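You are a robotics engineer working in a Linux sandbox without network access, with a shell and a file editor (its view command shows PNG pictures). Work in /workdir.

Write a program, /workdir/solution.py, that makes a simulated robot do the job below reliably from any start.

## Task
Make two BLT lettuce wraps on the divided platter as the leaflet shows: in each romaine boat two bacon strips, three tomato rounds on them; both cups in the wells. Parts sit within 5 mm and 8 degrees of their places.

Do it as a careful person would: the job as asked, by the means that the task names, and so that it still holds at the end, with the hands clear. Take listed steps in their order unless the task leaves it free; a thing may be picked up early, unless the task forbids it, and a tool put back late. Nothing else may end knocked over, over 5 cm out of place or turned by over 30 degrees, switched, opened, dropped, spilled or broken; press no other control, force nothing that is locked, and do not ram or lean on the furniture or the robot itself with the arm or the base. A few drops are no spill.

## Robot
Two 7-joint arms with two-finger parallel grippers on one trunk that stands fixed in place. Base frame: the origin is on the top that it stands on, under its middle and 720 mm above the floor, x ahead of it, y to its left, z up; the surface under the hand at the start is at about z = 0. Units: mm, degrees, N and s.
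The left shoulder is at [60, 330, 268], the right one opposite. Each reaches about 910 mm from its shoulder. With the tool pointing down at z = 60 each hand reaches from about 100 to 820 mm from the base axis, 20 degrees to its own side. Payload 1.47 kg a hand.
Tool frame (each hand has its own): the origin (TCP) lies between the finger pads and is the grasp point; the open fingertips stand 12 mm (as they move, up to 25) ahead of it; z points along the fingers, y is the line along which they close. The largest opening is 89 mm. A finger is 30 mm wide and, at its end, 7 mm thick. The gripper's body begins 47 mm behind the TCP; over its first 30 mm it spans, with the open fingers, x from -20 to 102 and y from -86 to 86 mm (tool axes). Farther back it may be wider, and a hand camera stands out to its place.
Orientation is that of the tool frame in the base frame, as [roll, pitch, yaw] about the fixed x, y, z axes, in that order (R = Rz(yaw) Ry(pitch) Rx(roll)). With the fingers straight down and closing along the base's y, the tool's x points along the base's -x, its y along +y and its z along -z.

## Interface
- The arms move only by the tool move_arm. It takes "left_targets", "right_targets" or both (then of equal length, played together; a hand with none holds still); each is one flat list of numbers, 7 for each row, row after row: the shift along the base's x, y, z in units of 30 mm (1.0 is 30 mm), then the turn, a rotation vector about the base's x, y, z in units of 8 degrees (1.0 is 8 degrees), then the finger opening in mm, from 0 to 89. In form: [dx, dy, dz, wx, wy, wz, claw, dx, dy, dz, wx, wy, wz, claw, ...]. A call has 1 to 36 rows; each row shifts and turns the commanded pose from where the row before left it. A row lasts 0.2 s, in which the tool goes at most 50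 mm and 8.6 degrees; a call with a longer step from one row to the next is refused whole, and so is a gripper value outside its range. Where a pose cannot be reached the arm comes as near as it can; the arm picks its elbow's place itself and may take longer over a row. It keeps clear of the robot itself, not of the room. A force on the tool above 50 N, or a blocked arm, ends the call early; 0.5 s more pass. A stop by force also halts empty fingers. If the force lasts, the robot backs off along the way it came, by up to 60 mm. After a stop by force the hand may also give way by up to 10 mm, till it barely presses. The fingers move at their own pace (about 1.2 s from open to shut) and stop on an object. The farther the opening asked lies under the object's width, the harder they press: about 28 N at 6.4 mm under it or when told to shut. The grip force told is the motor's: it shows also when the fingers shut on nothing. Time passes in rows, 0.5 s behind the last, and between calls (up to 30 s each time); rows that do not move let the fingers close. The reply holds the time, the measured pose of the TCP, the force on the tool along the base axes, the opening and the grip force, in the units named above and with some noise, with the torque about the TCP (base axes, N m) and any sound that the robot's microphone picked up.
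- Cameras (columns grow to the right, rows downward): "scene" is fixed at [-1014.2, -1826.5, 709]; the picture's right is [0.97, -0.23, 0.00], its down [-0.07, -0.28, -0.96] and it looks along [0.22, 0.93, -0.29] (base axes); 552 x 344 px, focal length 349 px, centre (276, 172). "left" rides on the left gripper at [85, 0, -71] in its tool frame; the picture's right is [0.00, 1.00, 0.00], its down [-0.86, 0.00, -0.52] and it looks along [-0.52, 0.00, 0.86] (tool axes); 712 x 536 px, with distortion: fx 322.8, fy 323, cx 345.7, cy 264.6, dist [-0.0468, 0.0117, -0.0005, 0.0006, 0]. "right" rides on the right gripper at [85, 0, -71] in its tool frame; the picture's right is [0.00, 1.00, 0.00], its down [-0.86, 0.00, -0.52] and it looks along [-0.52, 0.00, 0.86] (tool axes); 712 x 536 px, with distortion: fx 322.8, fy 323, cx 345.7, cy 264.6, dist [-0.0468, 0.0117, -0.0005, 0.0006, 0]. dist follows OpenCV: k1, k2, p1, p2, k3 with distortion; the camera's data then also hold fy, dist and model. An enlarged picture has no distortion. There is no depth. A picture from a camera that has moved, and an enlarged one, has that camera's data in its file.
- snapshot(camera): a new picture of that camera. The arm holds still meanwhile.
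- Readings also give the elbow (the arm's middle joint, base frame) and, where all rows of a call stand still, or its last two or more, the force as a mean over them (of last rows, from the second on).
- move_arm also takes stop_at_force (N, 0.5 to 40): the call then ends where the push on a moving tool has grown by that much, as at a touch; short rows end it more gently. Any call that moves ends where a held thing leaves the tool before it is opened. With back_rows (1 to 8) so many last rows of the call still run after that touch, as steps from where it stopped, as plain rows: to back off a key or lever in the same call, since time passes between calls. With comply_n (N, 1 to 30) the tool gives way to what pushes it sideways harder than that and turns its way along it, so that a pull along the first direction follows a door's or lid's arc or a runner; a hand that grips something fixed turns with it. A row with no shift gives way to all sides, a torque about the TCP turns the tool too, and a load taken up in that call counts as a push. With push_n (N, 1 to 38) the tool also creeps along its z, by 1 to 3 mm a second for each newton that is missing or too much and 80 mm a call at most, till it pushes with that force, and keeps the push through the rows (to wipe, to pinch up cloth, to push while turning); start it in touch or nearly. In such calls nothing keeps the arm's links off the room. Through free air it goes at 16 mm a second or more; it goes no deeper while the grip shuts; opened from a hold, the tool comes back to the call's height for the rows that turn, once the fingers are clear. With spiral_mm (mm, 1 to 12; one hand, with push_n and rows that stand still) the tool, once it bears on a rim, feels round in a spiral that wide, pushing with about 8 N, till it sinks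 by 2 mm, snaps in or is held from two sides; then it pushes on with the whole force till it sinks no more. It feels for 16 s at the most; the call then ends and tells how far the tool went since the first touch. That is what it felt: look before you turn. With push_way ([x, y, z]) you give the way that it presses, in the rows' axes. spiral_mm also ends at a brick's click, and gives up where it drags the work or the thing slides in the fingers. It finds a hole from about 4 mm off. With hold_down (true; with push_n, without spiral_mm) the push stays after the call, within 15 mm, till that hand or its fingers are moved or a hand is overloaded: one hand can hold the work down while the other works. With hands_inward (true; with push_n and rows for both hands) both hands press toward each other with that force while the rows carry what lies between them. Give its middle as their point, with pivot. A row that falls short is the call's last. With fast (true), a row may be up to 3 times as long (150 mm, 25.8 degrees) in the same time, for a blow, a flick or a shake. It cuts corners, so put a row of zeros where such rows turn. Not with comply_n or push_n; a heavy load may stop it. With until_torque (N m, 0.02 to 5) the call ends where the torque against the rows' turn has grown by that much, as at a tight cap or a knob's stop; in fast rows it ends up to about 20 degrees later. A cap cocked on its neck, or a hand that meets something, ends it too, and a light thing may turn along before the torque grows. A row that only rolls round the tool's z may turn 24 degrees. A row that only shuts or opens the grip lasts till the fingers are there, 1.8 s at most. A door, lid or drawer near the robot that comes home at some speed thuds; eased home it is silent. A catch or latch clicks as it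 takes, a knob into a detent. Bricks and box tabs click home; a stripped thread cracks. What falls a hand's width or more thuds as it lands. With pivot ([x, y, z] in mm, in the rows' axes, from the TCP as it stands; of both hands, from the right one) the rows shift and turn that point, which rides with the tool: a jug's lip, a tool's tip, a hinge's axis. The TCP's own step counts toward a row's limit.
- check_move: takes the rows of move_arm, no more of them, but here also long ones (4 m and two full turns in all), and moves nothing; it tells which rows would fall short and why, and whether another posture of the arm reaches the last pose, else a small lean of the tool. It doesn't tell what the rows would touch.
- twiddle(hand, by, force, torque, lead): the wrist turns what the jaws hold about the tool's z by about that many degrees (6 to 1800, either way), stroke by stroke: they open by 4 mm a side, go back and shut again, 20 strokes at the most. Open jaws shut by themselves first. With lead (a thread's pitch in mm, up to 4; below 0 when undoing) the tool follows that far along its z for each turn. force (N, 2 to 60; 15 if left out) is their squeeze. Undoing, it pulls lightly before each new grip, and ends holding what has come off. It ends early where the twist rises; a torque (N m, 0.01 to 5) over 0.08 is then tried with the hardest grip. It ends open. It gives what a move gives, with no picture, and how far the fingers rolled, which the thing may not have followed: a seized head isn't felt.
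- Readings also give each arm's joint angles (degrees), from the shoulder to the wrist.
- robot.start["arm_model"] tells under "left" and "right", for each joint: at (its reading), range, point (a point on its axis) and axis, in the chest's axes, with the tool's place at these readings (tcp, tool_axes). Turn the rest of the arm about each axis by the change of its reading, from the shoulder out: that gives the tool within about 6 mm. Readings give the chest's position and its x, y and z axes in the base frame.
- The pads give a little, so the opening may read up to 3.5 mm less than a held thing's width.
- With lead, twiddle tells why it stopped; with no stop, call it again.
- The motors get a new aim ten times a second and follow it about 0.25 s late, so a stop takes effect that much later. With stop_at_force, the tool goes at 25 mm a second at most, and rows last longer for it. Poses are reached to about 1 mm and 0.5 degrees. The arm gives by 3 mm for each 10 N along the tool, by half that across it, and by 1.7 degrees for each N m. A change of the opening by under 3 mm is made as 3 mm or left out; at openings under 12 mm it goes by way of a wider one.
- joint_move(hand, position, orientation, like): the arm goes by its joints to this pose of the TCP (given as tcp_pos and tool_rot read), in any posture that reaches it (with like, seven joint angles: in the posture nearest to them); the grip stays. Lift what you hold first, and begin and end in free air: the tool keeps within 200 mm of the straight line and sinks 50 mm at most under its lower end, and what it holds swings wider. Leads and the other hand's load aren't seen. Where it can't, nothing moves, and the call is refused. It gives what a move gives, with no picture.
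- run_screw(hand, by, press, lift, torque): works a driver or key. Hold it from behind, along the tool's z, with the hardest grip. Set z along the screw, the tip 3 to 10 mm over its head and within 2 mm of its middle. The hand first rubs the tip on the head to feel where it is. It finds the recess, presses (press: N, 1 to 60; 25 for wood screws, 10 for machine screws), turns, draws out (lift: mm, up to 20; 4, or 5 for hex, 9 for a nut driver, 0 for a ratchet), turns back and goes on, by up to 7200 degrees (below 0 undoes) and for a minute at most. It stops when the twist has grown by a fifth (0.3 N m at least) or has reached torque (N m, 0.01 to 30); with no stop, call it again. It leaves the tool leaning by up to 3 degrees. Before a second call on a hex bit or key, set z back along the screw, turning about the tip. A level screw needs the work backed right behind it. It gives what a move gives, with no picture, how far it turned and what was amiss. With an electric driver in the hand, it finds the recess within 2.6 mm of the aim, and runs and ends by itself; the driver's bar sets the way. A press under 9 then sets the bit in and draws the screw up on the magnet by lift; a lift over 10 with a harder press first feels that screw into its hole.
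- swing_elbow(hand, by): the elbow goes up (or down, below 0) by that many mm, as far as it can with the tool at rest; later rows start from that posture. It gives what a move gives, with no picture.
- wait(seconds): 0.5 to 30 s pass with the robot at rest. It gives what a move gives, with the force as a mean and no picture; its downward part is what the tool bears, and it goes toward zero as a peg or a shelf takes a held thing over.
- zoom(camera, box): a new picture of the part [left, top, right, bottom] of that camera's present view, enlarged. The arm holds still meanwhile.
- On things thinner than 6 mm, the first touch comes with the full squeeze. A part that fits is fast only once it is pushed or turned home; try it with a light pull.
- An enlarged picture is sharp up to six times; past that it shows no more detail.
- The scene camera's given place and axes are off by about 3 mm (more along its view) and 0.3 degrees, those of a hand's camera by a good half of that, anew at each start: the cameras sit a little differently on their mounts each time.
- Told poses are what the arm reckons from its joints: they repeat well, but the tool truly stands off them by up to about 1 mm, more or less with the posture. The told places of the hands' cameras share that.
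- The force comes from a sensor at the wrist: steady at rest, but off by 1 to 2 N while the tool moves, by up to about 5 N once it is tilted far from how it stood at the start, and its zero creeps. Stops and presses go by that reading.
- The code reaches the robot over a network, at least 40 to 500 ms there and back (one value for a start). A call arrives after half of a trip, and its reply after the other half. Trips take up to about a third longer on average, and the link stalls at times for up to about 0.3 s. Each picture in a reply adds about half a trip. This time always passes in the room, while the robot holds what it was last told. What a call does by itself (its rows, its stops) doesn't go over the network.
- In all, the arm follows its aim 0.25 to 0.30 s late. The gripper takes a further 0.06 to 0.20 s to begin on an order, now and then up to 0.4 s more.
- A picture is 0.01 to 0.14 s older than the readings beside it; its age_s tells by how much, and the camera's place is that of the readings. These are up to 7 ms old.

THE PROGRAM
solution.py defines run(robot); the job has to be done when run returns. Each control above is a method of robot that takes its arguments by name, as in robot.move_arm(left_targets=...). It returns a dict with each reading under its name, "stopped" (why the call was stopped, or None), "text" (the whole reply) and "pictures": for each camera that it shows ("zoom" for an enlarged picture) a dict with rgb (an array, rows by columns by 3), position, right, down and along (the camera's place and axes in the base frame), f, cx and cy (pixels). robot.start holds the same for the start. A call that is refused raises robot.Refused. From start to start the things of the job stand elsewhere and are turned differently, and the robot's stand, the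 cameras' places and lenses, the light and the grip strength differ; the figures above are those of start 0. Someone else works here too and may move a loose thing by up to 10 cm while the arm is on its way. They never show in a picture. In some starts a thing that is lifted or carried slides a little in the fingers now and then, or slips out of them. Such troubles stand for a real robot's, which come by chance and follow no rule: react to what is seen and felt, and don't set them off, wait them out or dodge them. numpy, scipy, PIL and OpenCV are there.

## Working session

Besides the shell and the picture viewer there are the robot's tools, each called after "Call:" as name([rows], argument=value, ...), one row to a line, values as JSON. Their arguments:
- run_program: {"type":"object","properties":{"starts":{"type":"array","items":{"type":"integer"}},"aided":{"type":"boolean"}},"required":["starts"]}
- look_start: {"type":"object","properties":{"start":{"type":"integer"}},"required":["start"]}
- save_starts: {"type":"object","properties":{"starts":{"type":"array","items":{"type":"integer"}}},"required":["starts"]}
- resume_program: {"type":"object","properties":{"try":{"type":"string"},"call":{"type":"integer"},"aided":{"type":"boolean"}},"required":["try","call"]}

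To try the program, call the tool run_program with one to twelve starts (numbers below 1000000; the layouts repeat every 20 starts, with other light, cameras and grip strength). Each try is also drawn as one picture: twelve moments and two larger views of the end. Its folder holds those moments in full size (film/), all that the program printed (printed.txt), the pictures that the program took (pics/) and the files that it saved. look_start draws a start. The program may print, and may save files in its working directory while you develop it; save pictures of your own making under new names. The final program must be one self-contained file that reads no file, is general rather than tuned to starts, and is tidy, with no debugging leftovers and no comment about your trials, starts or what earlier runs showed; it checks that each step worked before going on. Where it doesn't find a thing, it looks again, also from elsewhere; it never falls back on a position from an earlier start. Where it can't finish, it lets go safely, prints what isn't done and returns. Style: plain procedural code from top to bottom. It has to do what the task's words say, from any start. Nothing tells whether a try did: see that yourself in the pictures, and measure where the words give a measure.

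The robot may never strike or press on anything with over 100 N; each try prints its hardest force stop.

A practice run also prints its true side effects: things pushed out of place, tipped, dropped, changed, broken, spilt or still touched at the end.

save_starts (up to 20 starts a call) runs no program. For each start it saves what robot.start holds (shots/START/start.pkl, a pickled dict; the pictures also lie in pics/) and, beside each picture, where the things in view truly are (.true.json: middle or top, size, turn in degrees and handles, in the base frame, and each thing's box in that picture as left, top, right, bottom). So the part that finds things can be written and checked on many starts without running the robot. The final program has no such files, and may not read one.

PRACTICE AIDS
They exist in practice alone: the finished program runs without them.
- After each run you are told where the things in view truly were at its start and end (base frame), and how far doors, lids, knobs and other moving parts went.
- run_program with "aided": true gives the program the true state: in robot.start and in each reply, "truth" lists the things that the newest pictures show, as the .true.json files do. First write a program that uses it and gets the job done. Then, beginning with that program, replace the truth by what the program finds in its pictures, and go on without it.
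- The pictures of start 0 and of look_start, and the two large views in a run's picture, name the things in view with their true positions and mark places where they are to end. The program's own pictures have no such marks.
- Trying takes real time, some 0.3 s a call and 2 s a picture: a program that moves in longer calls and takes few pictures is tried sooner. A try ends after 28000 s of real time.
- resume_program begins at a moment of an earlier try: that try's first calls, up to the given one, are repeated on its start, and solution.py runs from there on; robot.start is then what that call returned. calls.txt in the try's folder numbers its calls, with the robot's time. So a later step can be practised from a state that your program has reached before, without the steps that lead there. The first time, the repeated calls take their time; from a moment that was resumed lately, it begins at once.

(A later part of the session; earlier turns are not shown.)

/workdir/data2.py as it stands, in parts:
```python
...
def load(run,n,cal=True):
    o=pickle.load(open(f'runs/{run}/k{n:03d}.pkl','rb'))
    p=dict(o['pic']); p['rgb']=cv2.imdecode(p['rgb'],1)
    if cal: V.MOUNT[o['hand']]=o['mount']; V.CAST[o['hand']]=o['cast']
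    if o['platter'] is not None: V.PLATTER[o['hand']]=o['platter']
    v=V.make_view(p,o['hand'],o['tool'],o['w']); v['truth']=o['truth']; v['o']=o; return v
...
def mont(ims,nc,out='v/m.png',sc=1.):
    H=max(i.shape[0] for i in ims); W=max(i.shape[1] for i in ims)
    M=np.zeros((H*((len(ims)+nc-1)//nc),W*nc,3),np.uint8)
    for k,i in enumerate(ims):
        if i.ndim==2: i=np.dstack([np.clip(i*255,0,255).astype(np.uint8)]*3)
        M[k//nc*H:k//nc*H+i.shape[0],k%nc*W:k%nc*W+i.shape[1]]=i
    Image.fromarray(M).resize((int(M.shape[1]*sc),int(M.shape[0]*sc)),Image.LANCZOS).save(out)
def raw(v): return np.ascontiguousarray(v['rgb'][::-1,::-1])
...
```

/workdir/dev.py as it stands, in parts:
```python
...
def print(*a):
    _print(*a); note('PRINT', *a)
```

```bash
cd /workdir; grep -v -e "  seen" -e posture -e "   ->" runs/013_start7/log.txt | cut -c1-170 | sed -n 1,140p
```

```text
  16.9 #1 platter [335.0 50.6 8.6] h0 t0 1.00
  33.6 #4 calibrated right [335.0 50.0 7.0] h0 t0 1.00 [0.1 -0.5 3.4 -0.0 0.0 0.0]
  56.2 #7 calibrated left [334.8 49.7 7.0] h0 t0 0.99 [-0.1 -0.7 -0.1 0.0 -0.1 -0.0]
  58.8 #8 PICK boat [381.5 337.2 21.1] h0 t3 180.26
  61.2 #9 measured boat [381.7 337.5 22.6] h0 t2 0.88 | err [-0.3 0.5 1.6] t0
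  63.4 #10 measured boat [381.8 337.5 22.7] h0 t1 0.88 | err [-0.2 0.5 1.7] t0
  69.3 #10 grip boat 76.50 78.80 6.20
  69.3 #11 held boat [55.1 0.6 15.5] [-0.4 -2.7] 0.72 6.20 | err [-0.1 -0.2 1.5] t0
  74.1 #12 held boat [55.1 0.4 18.4] [1.6 -1.9] 0.78 5.10 | err [0.5 0.2 -1.1] t0
  74.1 #12 follow 0.00 0.00 [0.0 0.0 0.0]
  74.1 #12 PLATTER NOT SEEN
  76.1 #13 held boat [55.1 0.2 19.3] [2.6 -1.5] 0.84 5.90 | err [-0.1 -0.1 -2.1] t1
  79.3 #13 down False [0.3 0.2 -1.5] [0.0 0.0 0.0] [46 14 13 136 -6 30 64]
  84.5 #14 follow 0.99 0.37 [0.1 0.3 0.0]
  84.5 #14 placed boat [-0.2 -0.4 0.0] -0.20 1.08 0.85 | err [-0.2 0.4 -0.0] t0 TRUE [0.0 -1.0 0.0] y-90
  87.8 #15 PICK boat [381.2 458.6 20.9] h0 t0 180.09
  90.5 #16 measured boat [381.0 458.8 21.1] h0 t1 0.90 | err [-1.0 -0.2 0.1] t0
  92.7 #17 measured boat [381.0 458.7 21.9] h0 t1 0.89 | err [-1.0 -0.3 0.9] t0
  99.1 #17 grip boat 76.50 78.80 5.10
  99.1 #18 held boat [56.4 0.0 15.0] [0.6 -0.9] 0.71 5.10 | err [0.3 0.1 0.7] t0
 103.7 #19 held boat [56.3 -0.1 16.8] [-1.0 -0.9] 0.80 4.80 | err [0.5 0.4 -1.1] t1
 103.7 #19 follow 1.00 0.44 [-0.4 -0.0 0.0]
 105.7 #20 held boat [56.3 -0.1 17.5] [-1.6 -0.7] 0.80 4.60 | err [0.3 -0.1 -2.0] t0
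 109.0 #20 down False [0.2 -0.8 -1.0] [-0.2 0.3 0.1] [49 -10 -10 166 -5 24 43]
 114.3 #21 follow 1.00 1.15 [0.9 -0.7 0.0]
 114.3 #21 placed boat [-0.6 -1.3 -0.0] -1.17 1.69 0.86 | err [-0.9 -0.6 0.0] t0 TRUE [0.0 -1.0 0.0] y-91
 119.0 #22 PICK bacon [376.3 -194.9 15.2] h89 t6 269.10
 123.5 #23 measured bacon [377.2 -194.7 18.6] h90 t3 0.98 | err [0.2 0.3 0.6] t0
 126.1 #24 measured bacon [377.2 -194.6 18.8] h90 t1 1.00 | err [0.2 0.4 0.8] t0
 130.3 #24 ground 16.2 True
 132.9 #24 grip bacon 25.50 26.80 3.10
 132.9 #25 held bacon [0.0 0.2 23.4] [1.0 -0.5] 1.00 3.10 | err [0.5 0.2 0.1] t0
 137.5 #26 held bacon [0.1 0.5 24.0] [-1.9 0.5] 1.00 2.40 | err [-0.1 -0.6 -0.2] t0
 137.5 #26 follow 1.00 0.63 [-0.2 0.1 0.0]
 139.0 #27 held bacon [0.1 0.5 23.7] [-1.1 0.1] 0.96 2.80 | err [-0.2 -0.4 -0.2] t0
 142.0 #27 down False [-0.4 -0.9 0.6] [0.6 -0.1 0.4] [45 32 17 106 -13 43 70]
 147.2 #28 follow 1.00 0.27 [0.2 -0.1 0.0]
 147.2 #28 placed bacon [-0.8 1.0 0.0] -1.16 0.47 0.98 | err [0.0 0.0 0.1] t0 TRUE [-1.0 1.0 0.0] y-91
 151.0 #29 PICK bacon [376.0 -335.8 14.9] h90 t1 90.20
 155.3 #30 measured bacon [377.1 -335.1 18.2] h90 t1 1.00 | err [0.1 -0.1 0.2] t0
 158.8 #31 measured bacon [377.3 -335.2 18.5] h90 t1 1.00 | err [0.3 -0.2 0.5] t0
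 162.7 #31 ground 16.4 True
 165.3 #31 grip bacon 25.50 26.80 3.40
 165.3 #32 held bacon [-0.7 -0.3 23.3] [0.1 1.1] 0.95 3.40 | err [0.6 -0.4 0.2] t0
 170.6 #33 held bacon [-0.7 0.1 23.1] [0.2 0.8] 0.88 2.50 | err [0.7 0.4 0.4] t1
 170.6 #33 follow 1.00 0.42 [-0.2 0.3 0.0]
 172.1 #34 held bacon [-0.7 0.2 23.5] [0.1 0.6] 0.91 2.60 | err [0.0 -0.6 0.0] t1
 175.3 #34 down False [0.2 0.4 0.7] [0.3 0.0 0.4] [38 30 23 111 -16 43 70]
 180.5 #35 follow 1.00 0.15 [0.0 -0.1 -0.0]
 180.5 #35 placed bacon [-0.8 -0.7 -0.0] 0.10 1.13 1.00 | err [0.1 0.4 0.0] t0 TRUE [-1.0 -1.0 0.0] y90
 183.5 #36 PICK bacon [439.4 -194.0 15.0] h90 t1 90.21
 187.7 #37 measured bacon [439.3 -194.4 17.0] h90 t1 1.00 | err [0.3 0.6 -1.0] t0
 190.3 #38 measured bacon [439.3 -194.7 18.0] h90 t2 1.00 | err [0.3 0.3 -0.0] t0
 194.2 #38 ground 16.3 True
 196.8 #38 grip bacon 25.50 26.80 2.80
 196.8 #39 held bacon [1.0 -0.0 23.3] [0.3 0.5] 0.93 2.80 | err [-0.3 0.0 0.0] t0
 201.3 #40 held bacon [0.5 0.1 24.7] [0.5 -0.8] 1.00 2.60 | err [-0.5 -0.0 -1.7] t0
 201.3 #40 follow 0.90 1.57 [-0.3 -0.8 0.0]
 202.7 #41 held bacon [0.2 0.3 25.1] [0.7 -0.3] 0.97 2.70 | err [-0.1 0.2 -1.5] t0
 205.9 #41 down False [0.3 0.2 -0.3] [0.2 0.1 0.3] [21 9 26 142 -8 30 53]
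 211.5 #42 follow 1.00 0.46 [0.0 0.4 -0.0]
 211.5 #42 placed bacon [1.0 1.6 -0.1] 0.23 1.27 1.00 | err [0.1 -0.3 -0.1] t0 TRUE [1.0 2.0 0.0] y90
 214.5 #43 PICK bacon [439.3 -335.7 15.4] h90 t4 269.99
 218.6 #44 measured bacon [439.8 -334.3 20.5] h90 t4 1.00 | err [0.8 0.7 2.5] t0
 221.9 #45 measured bacon [439.8 -334.0 20.6] h90 t3 1.00 | err [0.8 1.0 2.6] t0
 226.4 #45 ground 16.2 True
 229.1 #45 grip bacon 25.50 26.80 2.50
 229.1 #46 held bacon [-1.4 0.5 23.0] [2.1 0.1] 0.94 2.50 | err [0.4 0.4 0.1] t0
 233.4 #47 held bacon [-1.1 0.2 22.9] [1.4 -0.3] 0.99 2.40 | err [0.9 -0.7 0.3] t0
 233.4 #47 follow 1.00 1.42 [-0.4 -0.6 0.0]
 234.9 #48 held bacon [-0.9 0.1 22.3] [2.4 -0.4] 1.00 3.20 | err [1.0 -0.2 1.1] t0
 238.1 #48 down False [-0.1 0.7 -0.2] [0.2 0.1 0.5] [44 5 0 146 -0 29 44]
 243.3 #49 follow 1.00 0.74 [0.4 0.5 0.0]
 243.3 #49 placed bacon [-0.7 -0.8 -0.0] -0.73 1.86 1.00 | err [0.4 0.2 -0.0] t0 TRUE [-1.0 -1.0 0.0] y-91
 245.6 #50 PICK tomato [318.8 -246.5 12.1] h-0 t5 130
 248.6 #51 measured tomato [318.5 -246.5 11.0] h0 t3 1.00 | err [-0.5 0.5 -1.0] t0
 251.4 #52 measured tomato [318.6 -246.5 10.8] h1 t1 1.00 | err [-0.4 0.5 -1.2] t0
 256.0 #52 ground 8.2 True
 259.0 #52 PRINT tomato: stopped in row 4 (right hand): the held thing left the tool; trying again
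 264.1 #53 PICK tomato [318.4 -246.8 12.0] h-0 t6 230
 267.1 #54 measured tomato [319.2 -246.9 13.4] h1 t6 1.00 | err [0.2 0.1 1.4] t0
 269.8 #55 measured tomato [319.1 -247.1 12.4] h3 t4 1.00 | err [0.1 -0.1 0.4] t0
 275.1 #55 ground 8.3 True
 278.1 #55 PRINT tomato: stopped in row 4 (right hand): the held thing left the tool; trying again
 284.2 #56 PICK tomato [318.6 -247.0 12.0] h-0 t3 90
 288.3 #57 measured tomato [318.8 -247.1 11.7] h8 t1 1.00 | err [-0.2 -0.1 -0.3] t0
 291.2 #58 measured tomato [318.9 -247.2 11.8] h12 t1 0.96 | err [-0.1 -0.2 -0.2] t0
 295.9 #58 ground 8.1 True
 299.0 #58 PRINT tomato: stopped in row 4 (right hand): the held thing left the tool; trying again
 305.8 #59 PICK tomato [318.7 -246.9 12.0] h-0 t8 180
 308.5 #60 measured tomato [318.0 -247.0 9.5] h-0 t3 1.00 | err [-1.0 0.0 -2.5] t0
 311.3 #61 measured tomato [318.3 -247.1 10.3] h-2 t2 1.00 | err [-0.7 -0.1 -1.7] t0
 315.8 #61 ground 8.2 True
 318.4 #61 PRINT tomato: stopped in row 4 (right hand): the held thing left the tool; trying again
 323.8 #62 PICK tomato [318.9 -246.7 12.0] h0 t6 150
 326.6 #63 measured tomato [318.6 -246.7 11.0] h-7 t4 1.00 | err [-0.4 0.3 -1.0] t0
 329.5 #64 measured tomato [318.4 -246.6 10.4] h-1 t2 1.00 | err [-0.6 0.4 -1.6] t0
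 334.2 #64 ground 8.2 True
 336.9 #64 PRINT tomato: stopped in row 4 (right hand): the held thing left the tool; trying again
 342.7 #65 PICK tomato [318.9 -246.7 12.0] h-0 t5 220
 345.6 #66 measured tomato [319.3 -246.8 12.7] h6 t5 1.00 | err [0.3 0.2 0.7] t0
 348.3 #67 measured tomato [319.2 -247.0 11.8] h11 t3 1.00 | err [0.2 0.0 -0.2] t0
 353.5 #67 ground 8.4 True
 356.3 #67 PRINT tomato: stopped in row 4 (right hand): the held thing left the tool; trying again
 362.2 #68 PICK tomato [319.5 -246.6 12.0] h-0 t4 100
 366.1 #69 measured tomato [319.6 -246.7 11.9] h-7 t3 1.00 | err [-0.4 0.3 -0.1] t0
 368.8 #70 measured tomato [319.7 -246.7 11.8] h7 t2 1.00 | err [-0.3 0.3 -0.2] t0
 373.8 #70 ground 8.1 True
 376.6 #70 grip tomato 34.50 34.40 1.60
 376.6 #71 held tomato [0.2 -0.1 21.6] [0.6 1.0] 0.95 1.60 | err [-0.0 0.2 -0.2] t0
 381.6 #72 held tomato [-0.2 -0.2 22.5] [0.6 1.4] 0.85 0.90 | err [-0.4 -0.2 -0.8] t0
 381.6 #72 follow 1.00 0.48 [-0.4 -0.1 0.0]
 383.1 #73 held tomato [-0.3 -0.2 23.4] [-1.5 -0.4] 0.88 0.80 | err [-0.8 0.3 -2.0] t1
 386.3 #73 down False [-0.4 0.6 -1.1] [0.0 0.1 -0.1] [38 33 23 108 -18 43 72]
 391.9 #74 follow 1.00 0.51 [0.1 -0.4 0.0]
 391.9 #74 placed tomato [-0.1 -0.9 -0.0] 0.09 0.95 0.76 | err [-0.2 -0.9 0.0] t0 TRUE [0.0 0.0 0.0] y-11
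 395.0 #75 PICK tomato [316.5 -301.8 12.0] h0 t4 180
 397.5 #76 measured tomato [316.2 -301.8 11.1] h1 t4 1.00 | err [-0.8 -0.8 -0.9] t0
 400.2 #77 measured tomato [316.3 -301.6 10.6] h1 t2 1.00 | err [-0.7 -0.6 -1.4] t0
 405.0 #77 ground 8.1 True
 407.7 #77 PRINT tomato: stopped in row 4 (right hand): the held thing left the tool; trying again
 413.4 #78 PICK tomato [317.2 -301.3 12.0] h0 t2 130
 416.4 #79 measured tomato [317.5 -301.3 11.6] h0 t2 1.00 | err [-0.5 -0.3 -0.4] t0
 419.2 #80 measured tomato [317.6 -301.2 11.3] h-0 t1 1.00 | err [-0.4 -0.2 -0.7] t0
 423.9 #80 ground 8.1 True
 426.7 #80 grip tomato 34.50 33.60 3.80
 426.7 #81 held tomato [0.1 0.1 21.6] [0.6 0.6] 0.84 3.80 | err [0.5 0.1 -0.2] t0
 431.9 #82 held tomato [-0.0 0.2 22.4] [0.4 0.7] 0.84 3.00 | err [0.1 0.2 -1.1] t0
 431.9 #82 follow 1.00 0.82 [-0.3 0.2 0.0]
 433.3 #83 held tomato [-0.2 0.4 22.8] [-0.5 0.4] 0.86 3.40 | err [-0.1 -0.0 -1.0] t0
 436.6 #83 down False [-0.5 -0.3 -0.6] [-0.1 0.0 -0.2] [39 30 26 114 -19 41 77]
 441.8 #84 follow 1.00 0.91 [0.8 0.5 0.0]
 441.8 #84 placed tomato [-0.7 0.7 0.0] -0.11 2.65 0.99 | err [1.1 0.7 0.0] t0 TRUE [-2.0 0.0 0.0] y-35
 444.9 #85 PICK tomato [316.7 -373.4 12.0] h1 t3 240
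 448.2 #86 measured tomato [317.7 -372.9 13.0] h-0 t3 0.96 | err [0.7 0.1 1.0] t0
 450.9 #87 measured tomato [317.4 -373.2 11.9] h0 t1 1.00 | err [0.4 -0.2 -0.1] t0
 455.9 #87 ground 8.3 True
 458.8 #87 grip tomato 34.50 33.60 4.00
 458.8 #88 held tomato [0.3 -0.0 21.5] [-0.0 0.0] 0.87 4.00 | err [0.2 0.0 0.0] t0
 464.6 #89 held tomato [0.2 -0.1 21.2] [4.1 -2.4] 0.55 3.60 | err [-0.3 -0.4 0.4] t0
```

```bash
cd /workdir && grep -v -e posture -e "   ->" runs/013_start12/log.txt | cut -c1-170 | sed -n '4,32p;66,92p'; grep -n snapshot runs/013_start7/calls.txt | sed -n 52p
```

```text
  38.8 #8   seen boat [397.3 372.5 21.1] h-178 t3 0.88 False
  38.8 #8   seen boat [440.7 263.2 20.9] h1 t3 0.88 False
  38.8 #8 PICK boat [440.7 263.2 20.9] h1 t3 180.88
  41.2 #9 measured boat [440.8 263.1 22.5] h1 t3 0.87 | err [-0.2 -0.9 1.5] t0
  43.4 #10 measured boat [440.9 263.1 22.5] h1 t2 0.86 | err [-0.1 -0.9 1.5] t0
  49.4 #10 grip boat 76.50 79.20 4.40
  49.4 #11 held boat [55.6 0.1 14.0] [-1.0 -3.8] 0.77 4.40 | err [0.0 -0.5 1.2] t0
  54.6 #12 held boat [55.6 0.0 16.4] [1.0 -3.6] 0.82 3.80 | err [-0.7 0.1 -0.8] t2
  54.6 #12 follow 0.00 0.00 [0.0 0.0 0.0]
  54.6 #12 PLATTER NOT SEEN
  56.5 #13 held boat [55.5 -0.1 16.7] [1.5 -3.0] 0.85 3.60 | err [-1.3 -0.4 -1.8] t2
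  60.3 #13 down True [0.3 -0.3 -0.6] [-0.1 0.5 0.7] [86 29 -21 114 14 40 57]
  65.5 #14 follow 1.00 0.27 [-0.1 0.1 0.0]
  65.5 #14 placed boat [-0.2 -1.4 0.0] 0.34 1.21 0.85 | err [-1.4 -2.0 0.0] t0 TRUE [0.0 -1.0 0.0] y-90
  68.5 #15   seen boat [397.3 372.7 21.1] h-178 t3 0.89 False
  68.5 #15 PICK boat [397.3 372.7 21.1] h-178 t3 -178.45
  71.0 #16 measured boat [398.3 372.4 22.0] h-178 t1 0.89 | err [1.3 -1.6 1.0] t0
  73.2 #17 measured boat [398.3 372.3 22.3] h-178 t1 0.88 | err [1.3 -1.7 1.3] t0
  79.0 #17 grip boat 76.50 79.20 4.60
  79.0 #18 held boat [-57.0 0.5 14.7] [1.0 0.9] 0.75 4.60 | err [-0.4 -1.9 1.2] t0
  84.0 #18 PRINT boat: stopped in row 17 (left hand): the held thing left the tool; trying again
  90.0 #19   seen boat [361.0 266.3 21.1] h92 t2 0.85 False
  90.0 #19 PICK boat [361.0 266.3 21.1] h92 t2 92.39
  94.1 #20 measured boat [360.9 265.5 20.8] h91 t1 0.88 | err [-0.1 -1.5 -0.2] t0
  96.3 #21 measured boat [360.8 265.5 21.2] h91 t1 0.87 | err [-0.2 -1.5 0.2] t0
 102.1 #21 grip boat 76.50 79.20 4.40
 102.1 #22 held boat [-56.2 0.7 14.2] [0.2 0.3] 0.81 4.40 | err [-0.7 -0.5 0.1] t0
 106.7 #23 held boat [-56.4 0.4 15.3] [0.5 2.6] 0.81 3.80 | err [-0.1 -0.9 -0.2] t0
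 106.7 #23 follow 1.00 0.92 [-0.5 -0.4 -0.0]
 176.0 #37 follow 1.00 0.50 [-0.2 0.2 0.0]
 177.4 #38 held bacon [-1.1 0.5 24.1] [0.7 0.6] 1.00 2.10 | err [-0.5 -0.4 -0.3] t0
 180.5 #38 down False [-0.6 -0.2 0.3] [0.0 -0.5 -0.3] [63 15 -10 132 5 34 48]
 185.7 #39 follow 1.00 0.39 [-0.1 -0.4 0.0]
 185.7 #39 placed bacon [-1.4 -1.5 -0.0] -0.18 2.19 1.00 | err [0.3 -0.7 -0.1] t0 TRUE [-1.0 -1.0 0.0] y90
 189.2 #40   seen bacon [424.3 -480.9 15.3] h81 t5 0.98 False
 189.2 #40   seen bacon [362.1 -470.8 15.2] h81 t2 0.99 False
 189.2 #40 PICK bacon [362.1 -470.8 15.2] h81 t2 261.08
 194.1 #41 measured bacon [362.8 -469.8 17.4] h81 t0 1.00 | err [0.8 -0.8 -0.6] t0
 196.7 #42 measured bacon [362.8 -469.7 17.5] h81 t0 1.00 | err [0.8 -0.7 -0.5] t0
 200.5 #42 ground 16.1 True
 203.1 #42 grip bacon 25.50 26.90 2.60
 203.1 #43 held bacon [0.1 0.4 23.7] [-0.5 -0.2] 0.95 2.60 | err [0.9 -0.3 -0.1] t0
 207.6 #44 held bacon [-0.0 0.1 25.0] [0.1 0.4] 0.97 2.60 | err [-0.3 -0.5 -0.9] t1
 207.6 #44 follow 1.00 0.46 [0.1 0.3 0.0]
 209.1 #44 PRINT bacon: stopped in row 3 (right hand): the held thing left the tool; trying again
 213.4 #45   seen bacon [423.6 -483.4 15.2] h81 t3 1.00 False
 213.4 #45   seen bacon [341.4 -135.0 14.6] h-0 t4 1.00 False
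 213.4 #45 PICK bacon [341.4 -135.0 14.6] h-0 t4 179.77
 216.0 #46 measured bacon [341.2 -134.8 13.9] h-0 t3 1.00 | err [1.2 0.2 2.9] t0
 218.8 #47 measured bacon [340.9 -134.9 12.4] h-0 t2 1.00 | err [0.9 0.1 1.4] t0
 221.8 #47 ground 17.0 True
 221.8 #47 PRINT bacon: a finger met the bacon or its neighbour; trying again
 225.0 #48   seen bacon [423.5 -483.5 15.2] h81 t2 1.00 False
 225.0 #48   seen bacon [341.1 -133.5 14.7] h-0 t3 1.00 False
 225.0 #48 PICK bacon [341.1 -133.5 14.7] h-0 t3 179.95
 227.6 #49 measured bacon [340.6 -133.3 12.8] h0 t2 1.00 | err [1.6 -0.3 1.8] t0
168:168 251.5 s snapshot
```

```bash
cd /workdir && grep -v -e "  seen" runs/013_start1/log.txt | cut -c1-170 | grep -e PICK -e PRINT -e placed -e short -e lean -e posture -e '\->' -e spot -e grip -e ground | sed -n '1,200p'
```

```text
  39.8 #8 PICK boat [387.5 229.7 20.7] h-175 t4 5.43
  54.9 #10 grip boat 76.50 78.80 5.30
  73.0 #14 placed boat [1.0 1.4 -0.0] 0.23 1.32 0.86 | err [0.9 0.9 0.0] t0 TRUE [1.0 1.0 0.0] y-90
  77.2 #14 posture left False [145 48 -142 144 27 79 -14]
  81.1 #14    -> [13 -36 0 145 0 71 -0]
  82.3 #15 PICK boat [393.2 417.9 20.3] h-163 t3 -162.95
  94.8 #17 grip boat 76.50 78.50 5.30
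 116.5 #21 placed boat [-1.2 0.3 -0.0] -0.53 2.45 0.82 | err [-0.2 0.7 -0.0] t0 TRUE [0.0 0.0 0.0] y-90
 121.2 #22 PICK bacon [326.2 -293.7 14.8] h89 t4 268.55
 132.5 #24 ground 16.0 True
 135.0 #24 grip bacon 25.50 26.50 4.10
 149.2 #28 placed bacon [0.4 1.9 0.0] 0.43 0.81 0.99 | err [0.5 0.3 -0.0] t0 TRUE [0.0 2.0 0.0] y-89
 152.3 #29 PICK bacon [326.1 -435.0 15.1] h90 t3 90.26
 163.5 #31 ground 16.0 True
 165.9 #31 grip bacon 25.50 26.80 2.70
 170.2 #32 PRINT bacon: stopped in row 13 (right hand): the held thing left the tool; trying again
 175.4 #33 PICK bacon [305.9 -141.8 14.8] h164 t5 164.19
 185.5 #35 ground 9.3 True
 188.2 #35 grip bacon 25.50 26.50 3.20
 201.5 #39 placed bacon [0.4 -2.6 -0.0] -0.50 2.52 1.00 | err [-0.5 -0.2 -0.1] t0 TRUE [1.0 -2.0 0.0] y90
 204.5 #40 PICK bacon [389.0 -293.6 15.1] h90 t3 90.15
 215.5 #42 ground 16.1 True
 218.8 #42 PRINT bacon: stopped in row 4 (right hand): the held thing left the tool; trying again
 224.8 #43 PICK bacon [389.2 -293.9 15.1] h91 t4 91.00
 235.5 #45 ground 16.2 True
 238.2 #45 grip bacon 25.50 26.00 0.10
 241.2 #45 grip bacon 24.70 25.50 0.70
 244.6 #45 grip bacon 23.90 25.20 3.60
 259.1 #49 placed bacon [2.6 1.9 -0.0] -0.16 0.49 0.88 | err [0.4 0.4 -0.0] t0 TRUE [2.0 2.0 0.0] y90
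 261.5 #50 PICK bacon [389.1 -435.3 15.4] h90 t5 269.89
 273.1 #52 ground 16.0 True
 276.5 #52 grip bacon 25.50 26.50 3.40
 291.1 #56 placed bacon [0.4 -1.9 -0.0] -0.37 2.86 1.00 | err [0.1 0.5 0.0] t0 TRUE [0.0 -2.0 0.0] y-91
 293.4 #57 PICK tomato [263.0 -382.8 12.0] h-0 t2 200
 305.1 #59 ground 8.0 True
 308.3 #59 grip tomato 34.50 35.20 3.00
 323.9 #63 placed tomato [-0.6 -0.7 0.0] 0.04 1.00 0.93 | err [0.5 -0.2 -0.0] t0 TRUE [-1.0 0.0 0.0] y106
 328.0 #63 posture right False [74 -74 -48 141 -47 101 45]
 330.3 #63    -> [-2 -38 -4 146 -2 72 2]
 331.6 #64 PICK tomato [260.1 -455.0 12.0] h-0 t3 210
 342.1 #66 ground 8.0 True
 344.7 #66 grip tomato 34.50 35.50 2.10
 360.7 #70 placed tomato [-2.0 0.6 0.0] 0.12 1.40 0.90 | err [1.1 0.1 -0.0] t0 TRUE [-3.0 1.0 0.0] y115
 363.8 #71 PICK tomato [199.2 -292.0 12.1] h0 t3 180
 365.4 #71 posture right True [29 -44 -28 146 -20 76 14]
 370.1 #71    -> [33 -8 -35 121 174 -66 -158]
 370.1 #71 lean 0
 380.2 #73 ground 8.1 True
 382.8 #73 grip tomato 34.50 34.80 2.90
 382.8 #74 spot [270.0 -281.9] 76.14
 397.1 #74 posture right False [92 -27 -59 126 156 -71 -133]
 401.4 #74    -> [20 -42 -5 149 -4 73 4]
 403.1 #75 PICK tomato [234.0 -234.0 12.1] h-0 t4 250
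 404.8 #75 posture right True [10 -39 -13 146 -9 73 2]
 408.9 #75    -> [-41 -8 32 121 -175 -66 133]
 408.9 #75 lean 0
 418.9 #77 ground 8.2 True
 421.6 #77 grip tomato 34.50 34.80 3.30
 421.6 #78 spot [268.0 -385.1] 155.08
 436.4 #78 posture right False [-96 -29 59 126 -154 -72 105]
 440.4 #78    -> [-21 -42 5 149 4 73 -4]
 441.6 #79 PICK tomato [266.8 -385.5 12.0] h0 t1 200
 451.6 #81 ground 8.2 True
 454.4 #81 PRINT tomato: stopped in row 4 (right hand): the held thing left the tool; trying again
 460.4 #82 PICK tomato [267.6 -385.6 12.0] h-0 t3 140
 470.8 #84 ground 8.2 True
 473.4 #84 grip tomato 34.50 34.80 2.70
 488.9 #88 placed tomato [-0.2 0.1 0.0] -0.03 1.11 0.74 | err [-1.1 0.4 -0.0] t0 TRUE [1.0 0.0 0.0] y94
 492.1 #89 PICK tomato [164.3 -363.9 12.1] h-0 t19 180
 493.5 #89 posture right True [-2 -38 -3 146 -2 72 -4]
 498.3 #89    -> [-42 -8 32 121 -175 -66 156]
 498.3 #89 lean 20
 509.1 #91 ground 8.0 True
 511.9 #91 PRINT tomato: stopped in row 4 (right hand): the held thing left the tool; trying again
 519.6 #91 posture right False [-76 -16 47 124 -167 -67 145]
 523.8 #91    -> [-26 -42 6 148 4 74 -4]
 525.6 #92 PICK tomato [163.6 -362.5 12.1] h1 t18 180
 527.1 #92 posture right True [-18 -42 7 149 5 73 -14]
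 531.6 #92    -> [-36 -11 24 124 -175 -66 156]
 531.6 #92 lean 20
 542.2 #94 ground 7.8 True
 545.0 #94 PRINT tomato: stopped in row 4 (right hand): the held thing left the tool; trying again
 551.1 #94 posture right False [-75 -15 47 124 -168 -67 146]
 555.9 #94    -> [-26 -42 6 149 4 73 -4]
 557.1 #95 PICK tomato [163.0 -361.1 12.1] h1 t17 140
 558.6 #95 posture right True [-17 -42 7 148 5 73 -13]
 563.0 #95    -> [21 -11 -25 124 175 -66 -150]
 563.0 #95 lean 12
 567.5 #96 short right [167.5 -362.7 70.0] [166.1 -362.6 53.9] [17 -9 -31 161 174 -39 -147]
 567.5 #96 PRINT tomato: the arm fell short; trying again
 571.1 #96 posture right False [19 -11 -31 124 174 -66 -149]
 575.9 #96    -> [-25 -42 6 149 4 73 -4]
 577.1 #97 PICK tomato [163.1 -361.1 12.1] h1 t18 180
 578.7 #97 posture right True [-16 -42 7 148 5 74 -13]
 583.4 #97    -> [-37 -12 25 124 -175 -66 156]
 583.4 #97 lean 20
 593.9 #99 ground 8.1 True
 596.6 #99 PRINT tomato: stopped in row 4 (right hand): the held thing left the tool; trying again
 601.6 #99 short right [169.2 -364.0 88.9] [169.3 -364.0 150.0] [-93 -9 72 155 -172 -48 150]
 601.6 #99 PRINT tomato: the arm fell short; trying again
 606.8 #99 posture right False [-65 -14 40 124 -171 -67 150]
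 611.5 #99    -> [-25 -42 6 148 4 73 -4]
 613.3 #100 PICK tomato [162.9 -360.6 12.1] h0 t18 210
 614.9 #100 posture right True [-17 -42 8 149 5 73 -13]
 620.9 #100    -> [-35 -11 24 124 -175 -66 127]
 620.9 #100 lean 20
 623.0 #100 short right [178.9 -362.6 158.1] [170.8 -362.9 92.7] [-43 -14 24 150 -175 -62 126]
 623.0 #100 PRINT tomato: the arm fell short; trying again
 624.6 #100 posture right False [-44 -11 24 124 -175 -66 128]
 629.0 #100    -> [-21 -42 4 149 3 73 -3]
 630.2 #101 PICK tomato [162.9 -360.1 12.1] h0 t18 130
 631.8 #101 posture right True [-14 -42 5 148 4 73 -11]
 637.2 #101    -> [23 -11 -26 124 175 -66 -140]
 637.2 #101 lean 20
 647.8 #103 ground 7.9 True
 650.5 #103 grip tomato 34.50 34.80 0.10
 653.3 #103 grip tomato 33.70 34.00 0.10
 656.4 #103 grip tomato 32.90 32.80 0.00
 657.6 #103 PRINT tomato: the fingers have no proper hold on the tomato; trying again
 659.7 #103 short right [169.2 -363.2 43.0] [169.1 -363.0 110.0] [98 -20 -106 156 156 -41 -114]
```

```bash
cd /workdir && grep -v -e posture -e "   ->" runs/013_start12/log.txt | cut -c1-170 | sed -n '33,42p'; grep -v -e "  seen" runs/013_start1/log.txt | cut -c1-170 | sed -n '/^ 492.1/,/^ 545/p'; sed -n 166,174p runs/013_start7/calls.txt; python3 -c "
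from data2 import *
ims=[raw(load('013_start1',n)) for n in (90,91,103,84)]
mont(ims,2)"
```

```text
 108.7 #24 held boat [-56.5 0.2 15.9] [0.8 4.2] 0.81 3.30 | err [0.4 -0.4 -1.2] t2
 111.9 #24 down False [-0.2 -0.2 -1.8] [-0.2 0.3 0.1] [144 -50 -94 147 -74 57 -76]
 121.4 #25 follow 1.00 0.51 [-0.1 -0.5 0.0]
 121.4 #25 placed boat [-2.1 -0.9 -0.0] -1.54 1.55 0.87 | err [-1.8 -1.5 -0.0] t0 TRUE [-1.0 -1.0 0.0] y-91
 126.1 #26   seen bacon [361.8 -470.7 15.1] h81 t2 0.99 False
 126.1 #26   seen bacon [446.7 -341.2 15.0] h81 t2 1.00 False
 126.1 #26   seen bacon [424.1 -480.8 15.3] h81 t4 0.99 False
 126.1 #26   seen bacon [384.4 -331.5 15.6] h80 t4 0.97 False
 126.1 #26   seen bacon [355.8 -277.6 14.9] h155 t11 0.29 False
 126.1 #26   seen bacon [339.1 -358.8 15.0] h162 t2 0.23 False
 492.1 #89 PICK tomato [164.3 -363.9 12.1] h-0 t19 180
 493.5 #89 posture right True [-2 -38 -3 146 -2 72 -4]
 498.3 #89    -> [-42 -8 32 121 -175 -66 156]
 498.3 #89 lean 20
 501.2 #90 measured tomato [161.7 -364.2 8.4] h-1 t19 1.00 | err [-1.3 0.8 -2.6] t21
 503.8 #91 measured tomato [162.7 -364.3 9.6] h-1 t19 1.00 | err [-0.3 0.7 -1.4] t21
 509.1 #91 ground 8.0 True
 511.9 #91 PRINT tomato: stopped in row 4 (right hand): the held thing left the tool; trying again
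 519.6 #91 posture right False [-76 -16 47 124 -167 -67 145]
 523.8 #91    -> [-26 -42 6 148 4 74 -4]
 525.6 #92 PICK tomato [163.6 -362.5 12.1] h1 t18 180
 527.1 #92 posture right True [-18 -42 7 149 5 73 -14]
 531.6 #92    -> [-36 -11 24 124 -175 -66 156]
 531.6 #92 lean 20
 534.3 #93 measured tomato [161.8 -362.6 9.2] h1 t18 0.99 | err [-0.2 0.4 -1.8] t20
 536.9 #94 measured tomato [161.8 -362.7 9.1] h1 t19 1.00 | err [-0.2 0.3 -1.9] t20
 542.2 #94 ground 7.8 True
 545.0 #94 PRINT tomato: stopped in row 4 (right hand): the held thing left the tool; trying again
166 248.7 s snapshot
167 251.4 s move_arm
168 251.5 s snapshot
169 252.5 s move_arm
170 256.0 s move_arm
171 256.8 s move_arm
172 259.0 s move_arm
173 260.2 s move_arm
174 262.0 s move_arm
```

View /workdir/v/m.png

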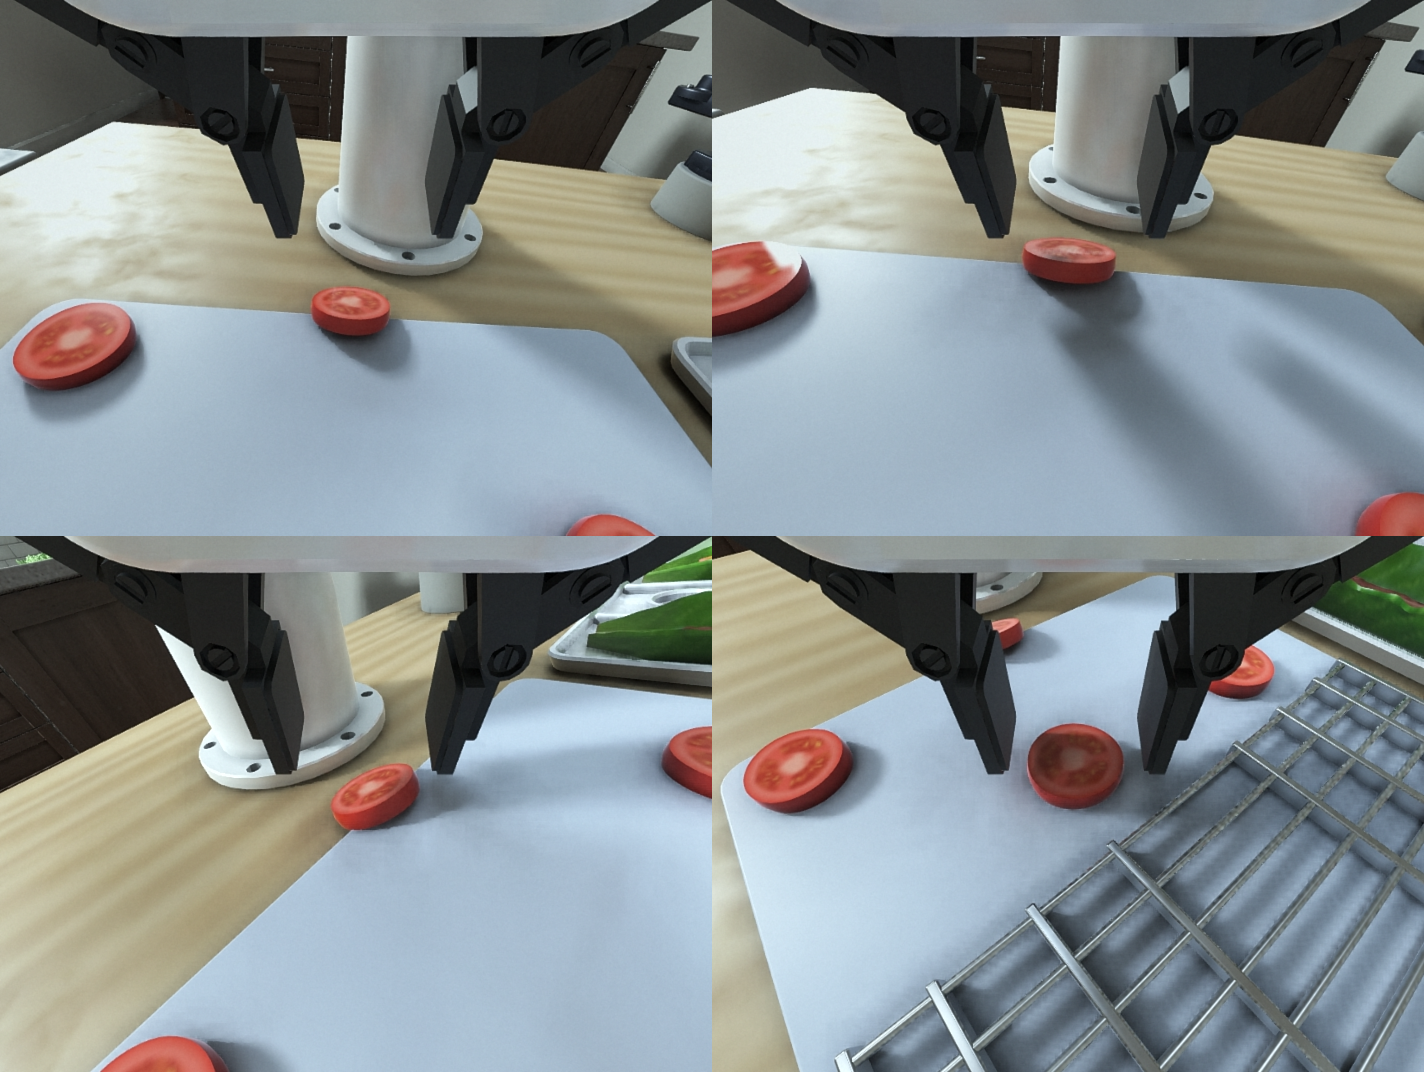

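```bash
cd /workdir && cat > solution.py <<'E'
def run(robot):
    print(list(robot.start.keys()))
    def show(tag,o): print(tag,o['t'],o['right_gripper_width'],o['right_finger_force'],o['right_force'],o['stopped'])
    def f(w,n=1):
        o=robot.move_arm(right_targets=[0,0,0,0,0,0,w]*n); show('set %s x%d'%(w,n),o); return o
    def waits(n):
        for i in range(n): show('  wait',robot.wait(seconds=0.5))
    print(f(34.5,4)['text']); waits(3)
    f(49); f(34.5); waits(4)
    f(49); f(41); f(34.5); waits(4)
    f(49)
    o=robot.move_arm(right_targets=[x for w in (46,43,40,37.5,34.5,34.5,34.5) for x in [0,0,0,0,0,0,w]]); show('ramp',o); waits(3)
    f(49); f(37.5); waits(1); f(34.5); waits(3)
    f(49); f(33.5); waits(4)
    f(49); f(35.5); waits(4)
E
```

```text
(no output)
```

Call:
resume_program(try="013_start7", call=171)

```text
start 7: the program ran to its end; ended at 307 s after 41 calls; force stops 0; side effects: blt tomato1 is still touched; picture: runs/014_start7/film.png
truly, at the start (base frame, mm): romaine boat middle [382.0, 459.0, 21.0], turned -90.0 degrees; crisp bacon strip middle [377.0, -195.0, 18.0], turned 0.0 degrees; crisp bacon strip middle [439.0, -195.0, 18.0], turned 0.0 degrees; roma tomato round middle [237.0, -372.0, 12.0], turned 99.0 degrees; roma tomato round middle [319.0, -247.0, 12.0], turned -90.0 degrees; roma tomato round middle [317.0, -301.0, 12.0], turned -90.0 degrees; romaine boat middle [382.0, 337.0, 21.0], turned -90.0 degrees; crisp bacon strip middle [377.0, -335.0, 18.0], turned 0.0 degrees; crisp bacon strip middle [439.0, -335.0, 18.0], turned 0.0 degrees; roma tomato round middle [317.0, -373.0, 12.0], turned -90.0 degrees; roma tomato round middle [226.0, -174.0, 12.0], turned 162.0 degrees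; roma tomato round middle [248.0, -307.0, 12.0], turned -139.0 degrees; pickle cup middle [248.0, 273.0, 25.0], turned -90.0 degrees; lettuce wrap leaflet middle [599.0, -16.0, 133.0], turned -89.0 degrees; divided platter middle [335.0, 50.0, 7.0], turned -90.0 degrees; green prep board middle [350.0, 365.0, 4.0], turned -90.0 degrees
truly, at the end (base frame, mm): romaine boat middle [335.0, 146.0, 19.0], turned -91.0 degrees; crisp bacon strip middle [339.0, -31.0, 11.0], turned 90.0 degrees; roma tomato round middle [237.0, -372.0, 12.0], turned 99.0 degrees; roma tomato round middle [319.0, -247.0, 12.0], turned -89.0 degrees; roma tomato round middle [317.0, -301.0, 12.0], turned -90.0 degrees; romaine boat middle [335.0, -46.0, 19.0], turned -90.0 degrees; roma tomato round middle [317.0, -373.0, 12.0], turned -90.0 degrees; roma tomato round middle [226.0, -174.0, 12.0], turned 162.0 degrees; roma tomato round middle [248.0, -307.0, 12.0], turned -139.0 degrees; bacon rack board middle [345.0, -265.0, 8.0], turned -90.0 degrees; green prep board middle [350.0, 365.0, 4.0], turned -90.0 degrees; divided platter middle [335.0, 50.0, 7.0], turned -90.0 degrees; lettuce wrap leaflet middle [599.0, -16.0, 133.0], turned -89.0 degrees; folded t-shirt middle [314.0, -688.0, 10.0], turned -91.0 degrees; folded t-shirt middle [311.0, -692.0, 31.0], turned -89.0 degrees
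0.1]
right_force: [0.4, 0.1, 0.2]
right_mean force: [0.17, 0.14, 0.83]
right_ft_torque: [-0.01, 0.05, 0.0]
right_gripper_width: 36.9
right_finger_force: 0.6
right_joint angles: [25.9, -11.8, -9.4, 169.0, -4.9, 22.7, 71.3]
right_elbow: [56.1, -342.3, 564.9]
right joints allow a turn about the tool's z of: [110.0, -290.0]
chest position: [0.0, 0.1, 268.0]
chest axes: [[1.0, 0.0, 0.0], [0.0, 1.0, 0.0], [0.0, 0.0, 1.0]]
stopped in row 4 (right hand): the held thing left the tool; the commanded pose is now the measured one
  wait 260.1 34.4 8.4 [0.5, 0.2, 0.4] None
  wait 261.2 36.5 4.1 [0.1, -0.1, 0.9] None
  wait 262.3 35.1 1.8 [0.3, 0.0, 0.7] None
set 49 x1 263.5 48.8 0.1 [0.4, 0.1, 0.2] None
set 34.5 x1 265.8 36.9 5.6 [0.3, 0.1, 0.0] stopped in row 1 (right hand): the held thing left the tool; the commanded pose is now the measured one
  wait 266.8 35.1 1.7 [0.0, -0.1, 0.6] None
  wait 267.9 35.1 1.2 [0.0, -0.1, 0.5] None
  wait 269.0 35.1 1.9 [0.0, -0.1, 0.5] None
  wait 270.1 35.1 1.4 [0.0, -0.1, 0.4] None
set 49 x1 271.3 48.8 0.0 [0.2, 0.0, 0.0] None
set 41 x1 272.4 40.9 0.0 [0.2, 0.1, 0.1] None
set 34.5 x1 273.4 34.8 6.4 [0.1, 0.2, 0.9] None
  wait 274.4 35.5 6.0 [0.0, 0.0, 0.8] None
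  wait 275.5 36.5 3.2 [0.2, 0.1, 0.1] None
  wait 276.6 34.4 2.3 [0.1, 0.1, 0.5] None
  wait 277.7 34.4 2.0 [0.2, 0.0, 0.6] None
set 49 x1 278.9 49.2 0.0 [0.2, 0.2, 0.1] None
ramp 280.9 33.6 3.1 [0.2, 0.1, 1.1] None
  wait 282.0 33.6 3.0 [0.3, 0.2, 1.4] None
  wait 283.1 33.6 2.2 [0.4, 0.2, 1.4] None
  wait 284.2 33.6 2.8 [0.3, 0.2, 1.5] None
set 49 x1 285.4 49.2 0.1 [0.1, 0.1, -0.1] None
set 37.5 x1 286.6 37.6 0.3 [0.3, 0.1, 0.3] None
  wait 287.7 37.6 0.5 [0.3, 0.1, 0.4] None
set 34.5 x1 288.9 44.1 0.2 [0.2, 0.1, -0.1] stopped in row 1 (right hand): the held thing left the tool; the commanded pose is now the measured one
  wait 290.0 34.4 2.8 [0.1, 0.1, 0.8] None
  wait 291.1 34.4 2.3 [0.2, 0.1, 0.9] None
  wait 292.2 34.4 2.5 [0.2, 0.1, 0.9] None
set 49 x1 293.4 49.2 0.0 [0.2, 0.1, -0.1] None
set 33.5 x1 295.3 34.0 2.3 [0.2, 0.0, 0.6] None
  wait 296.4 34.0 2.2 [0.1, 0.0, 0.7] None
  wait 297.5 34.0 2.4 [0.3, 0.1, 0.5] None
  wait 298.6 34.0 2.4 [0.2, 0.2, 0.7] None
  wait 299.7 34.0 2.0 [0.2, 0.0, 0.8] None
set 49 x1 300.9 48.8 0.0 [0.2, 0.0, -0.1] None
set 35.5 x1 302.3 35.5 2.4 [0.0, 0.1, 0.6] None
  wait 303.4 35.1 1.4 [0.1, 0.1, 0.9] None
  wait 304.5 35.1 1.7 [0.3, 0.2, 0.7] None
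  wait 305.6 35.1 1.9 [0.3, 0.1, 0.8] None
  wait 306.6 35.1 1.4 [0.2, 0.0, 0.9] None
```

```bash
cd /workdir && head -c 1500 runs/014_start7/printed.txt; cat > solution.py <<'E'
def run(robot):
    def s(o): return '%.1f/%.1f/z%.1f%s'%(o['right_gripper_width'],o['right_finger_force'],o['right_force'][2],'!' if o['stopped'] else '')
    def seq(ws,n=3):
        o=robot.move_arm(right_targets=[0,0,0,0,0,0,49]); t=o['t']
        o=robot.move_arm(right_targets=[x for w in ws for x in [0,0,0,0,0,0,w]])
        print(ws,'%.1fs'%(o['t']-t),s(o),*[s(robot.wait(seconds=0.5)) for i in range(n)])
    for k in range(2):
        for ws in ([46,43,40,37,34],[45.9,42.8,39.7,36.6,33.5],[43,40,37,34],[40,37,34],[44,39,34],[47,45,43,41,39,37,35,34],[48,47,46,45,44,43,42,41,40,39,38,37,36,35,34],[34],[33]):
            seq(ws)
        robot.move_arm(right_targets=[0,0,0,0,0,0,49,0,0,1/30,0,0,0,49])
E
```

```text
['stopped', 'text', 't', 'left_tcp_pos', 'left_tool_rot', 'left_force', 'left_ft_torque', 'left_gripper_width', 'left_finger_force', 'left_joint angles', 'left_elbow', 'right_tcp_pos', 'right_tool_rot', 'right_force', 'right_ft_torque', 'right_gripper_width', 'right_finger_force', 'right_joint angles', 'right_elbow', "right joints allow a turn about the tool's z of", 'chest position', 'chest axes', 'pictures', 'arm_model']
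set 34.5 x4 259.0 36.9 0.6 [0.4, 0.1, 0.2] stopped in row 4 (right hand): the held thing left the tool; the commanded pose is now the measured one
t: 259.0
left_tcp_pos: [299.4, 480.4, 260.3]
left_tool_rot: [179.9, -0.2, -0.1]
left_force: [0.2, -0.1, -0.2]
left_mean force: [0.16, -0.07, -0.18]
left_ft_torque: [0.01, 0.02, 0.01]
left_gripper_width: 88.3
left_finger_force: 0.1
left_joint angles: [22.7, -54.3, -39.2, 143.2, -30.9, 84.6, 0.2]
left_elbow: [-125.0, 443.1, 472.0]
right_tcp_pos: [318.4, -246.4, 32.4]
right_tool_rot: [-180.0, 0.0, -50.1]
right_force: [0.4, 0.1, 0.2]
right_mean force: [0.17, 0.14, 0.83]
right_ft_torque: [-0.01, 0.05, 0.0]
right_gripper_width: 36.9
right_finger_force: 0.6
right_joint angles: [25.9, -11.8, -9.4, 169.0, -4.9, 22.7, 71.3]
right_elbow: [56.1, -342.3, 564.9]
right joints allow a turn about the tool's z of: [110.0, -290.0]
chest position: [0.0, 0.1, 268.0]
chest axes: [[1.0, 0.0, 0.0], [0.0, 1.0, 0.0], [0.0, 0.0, 1.0]]
stopped in row 4 (right hand): the held thing left the tool; the commanded pose is now the measured one
  
```

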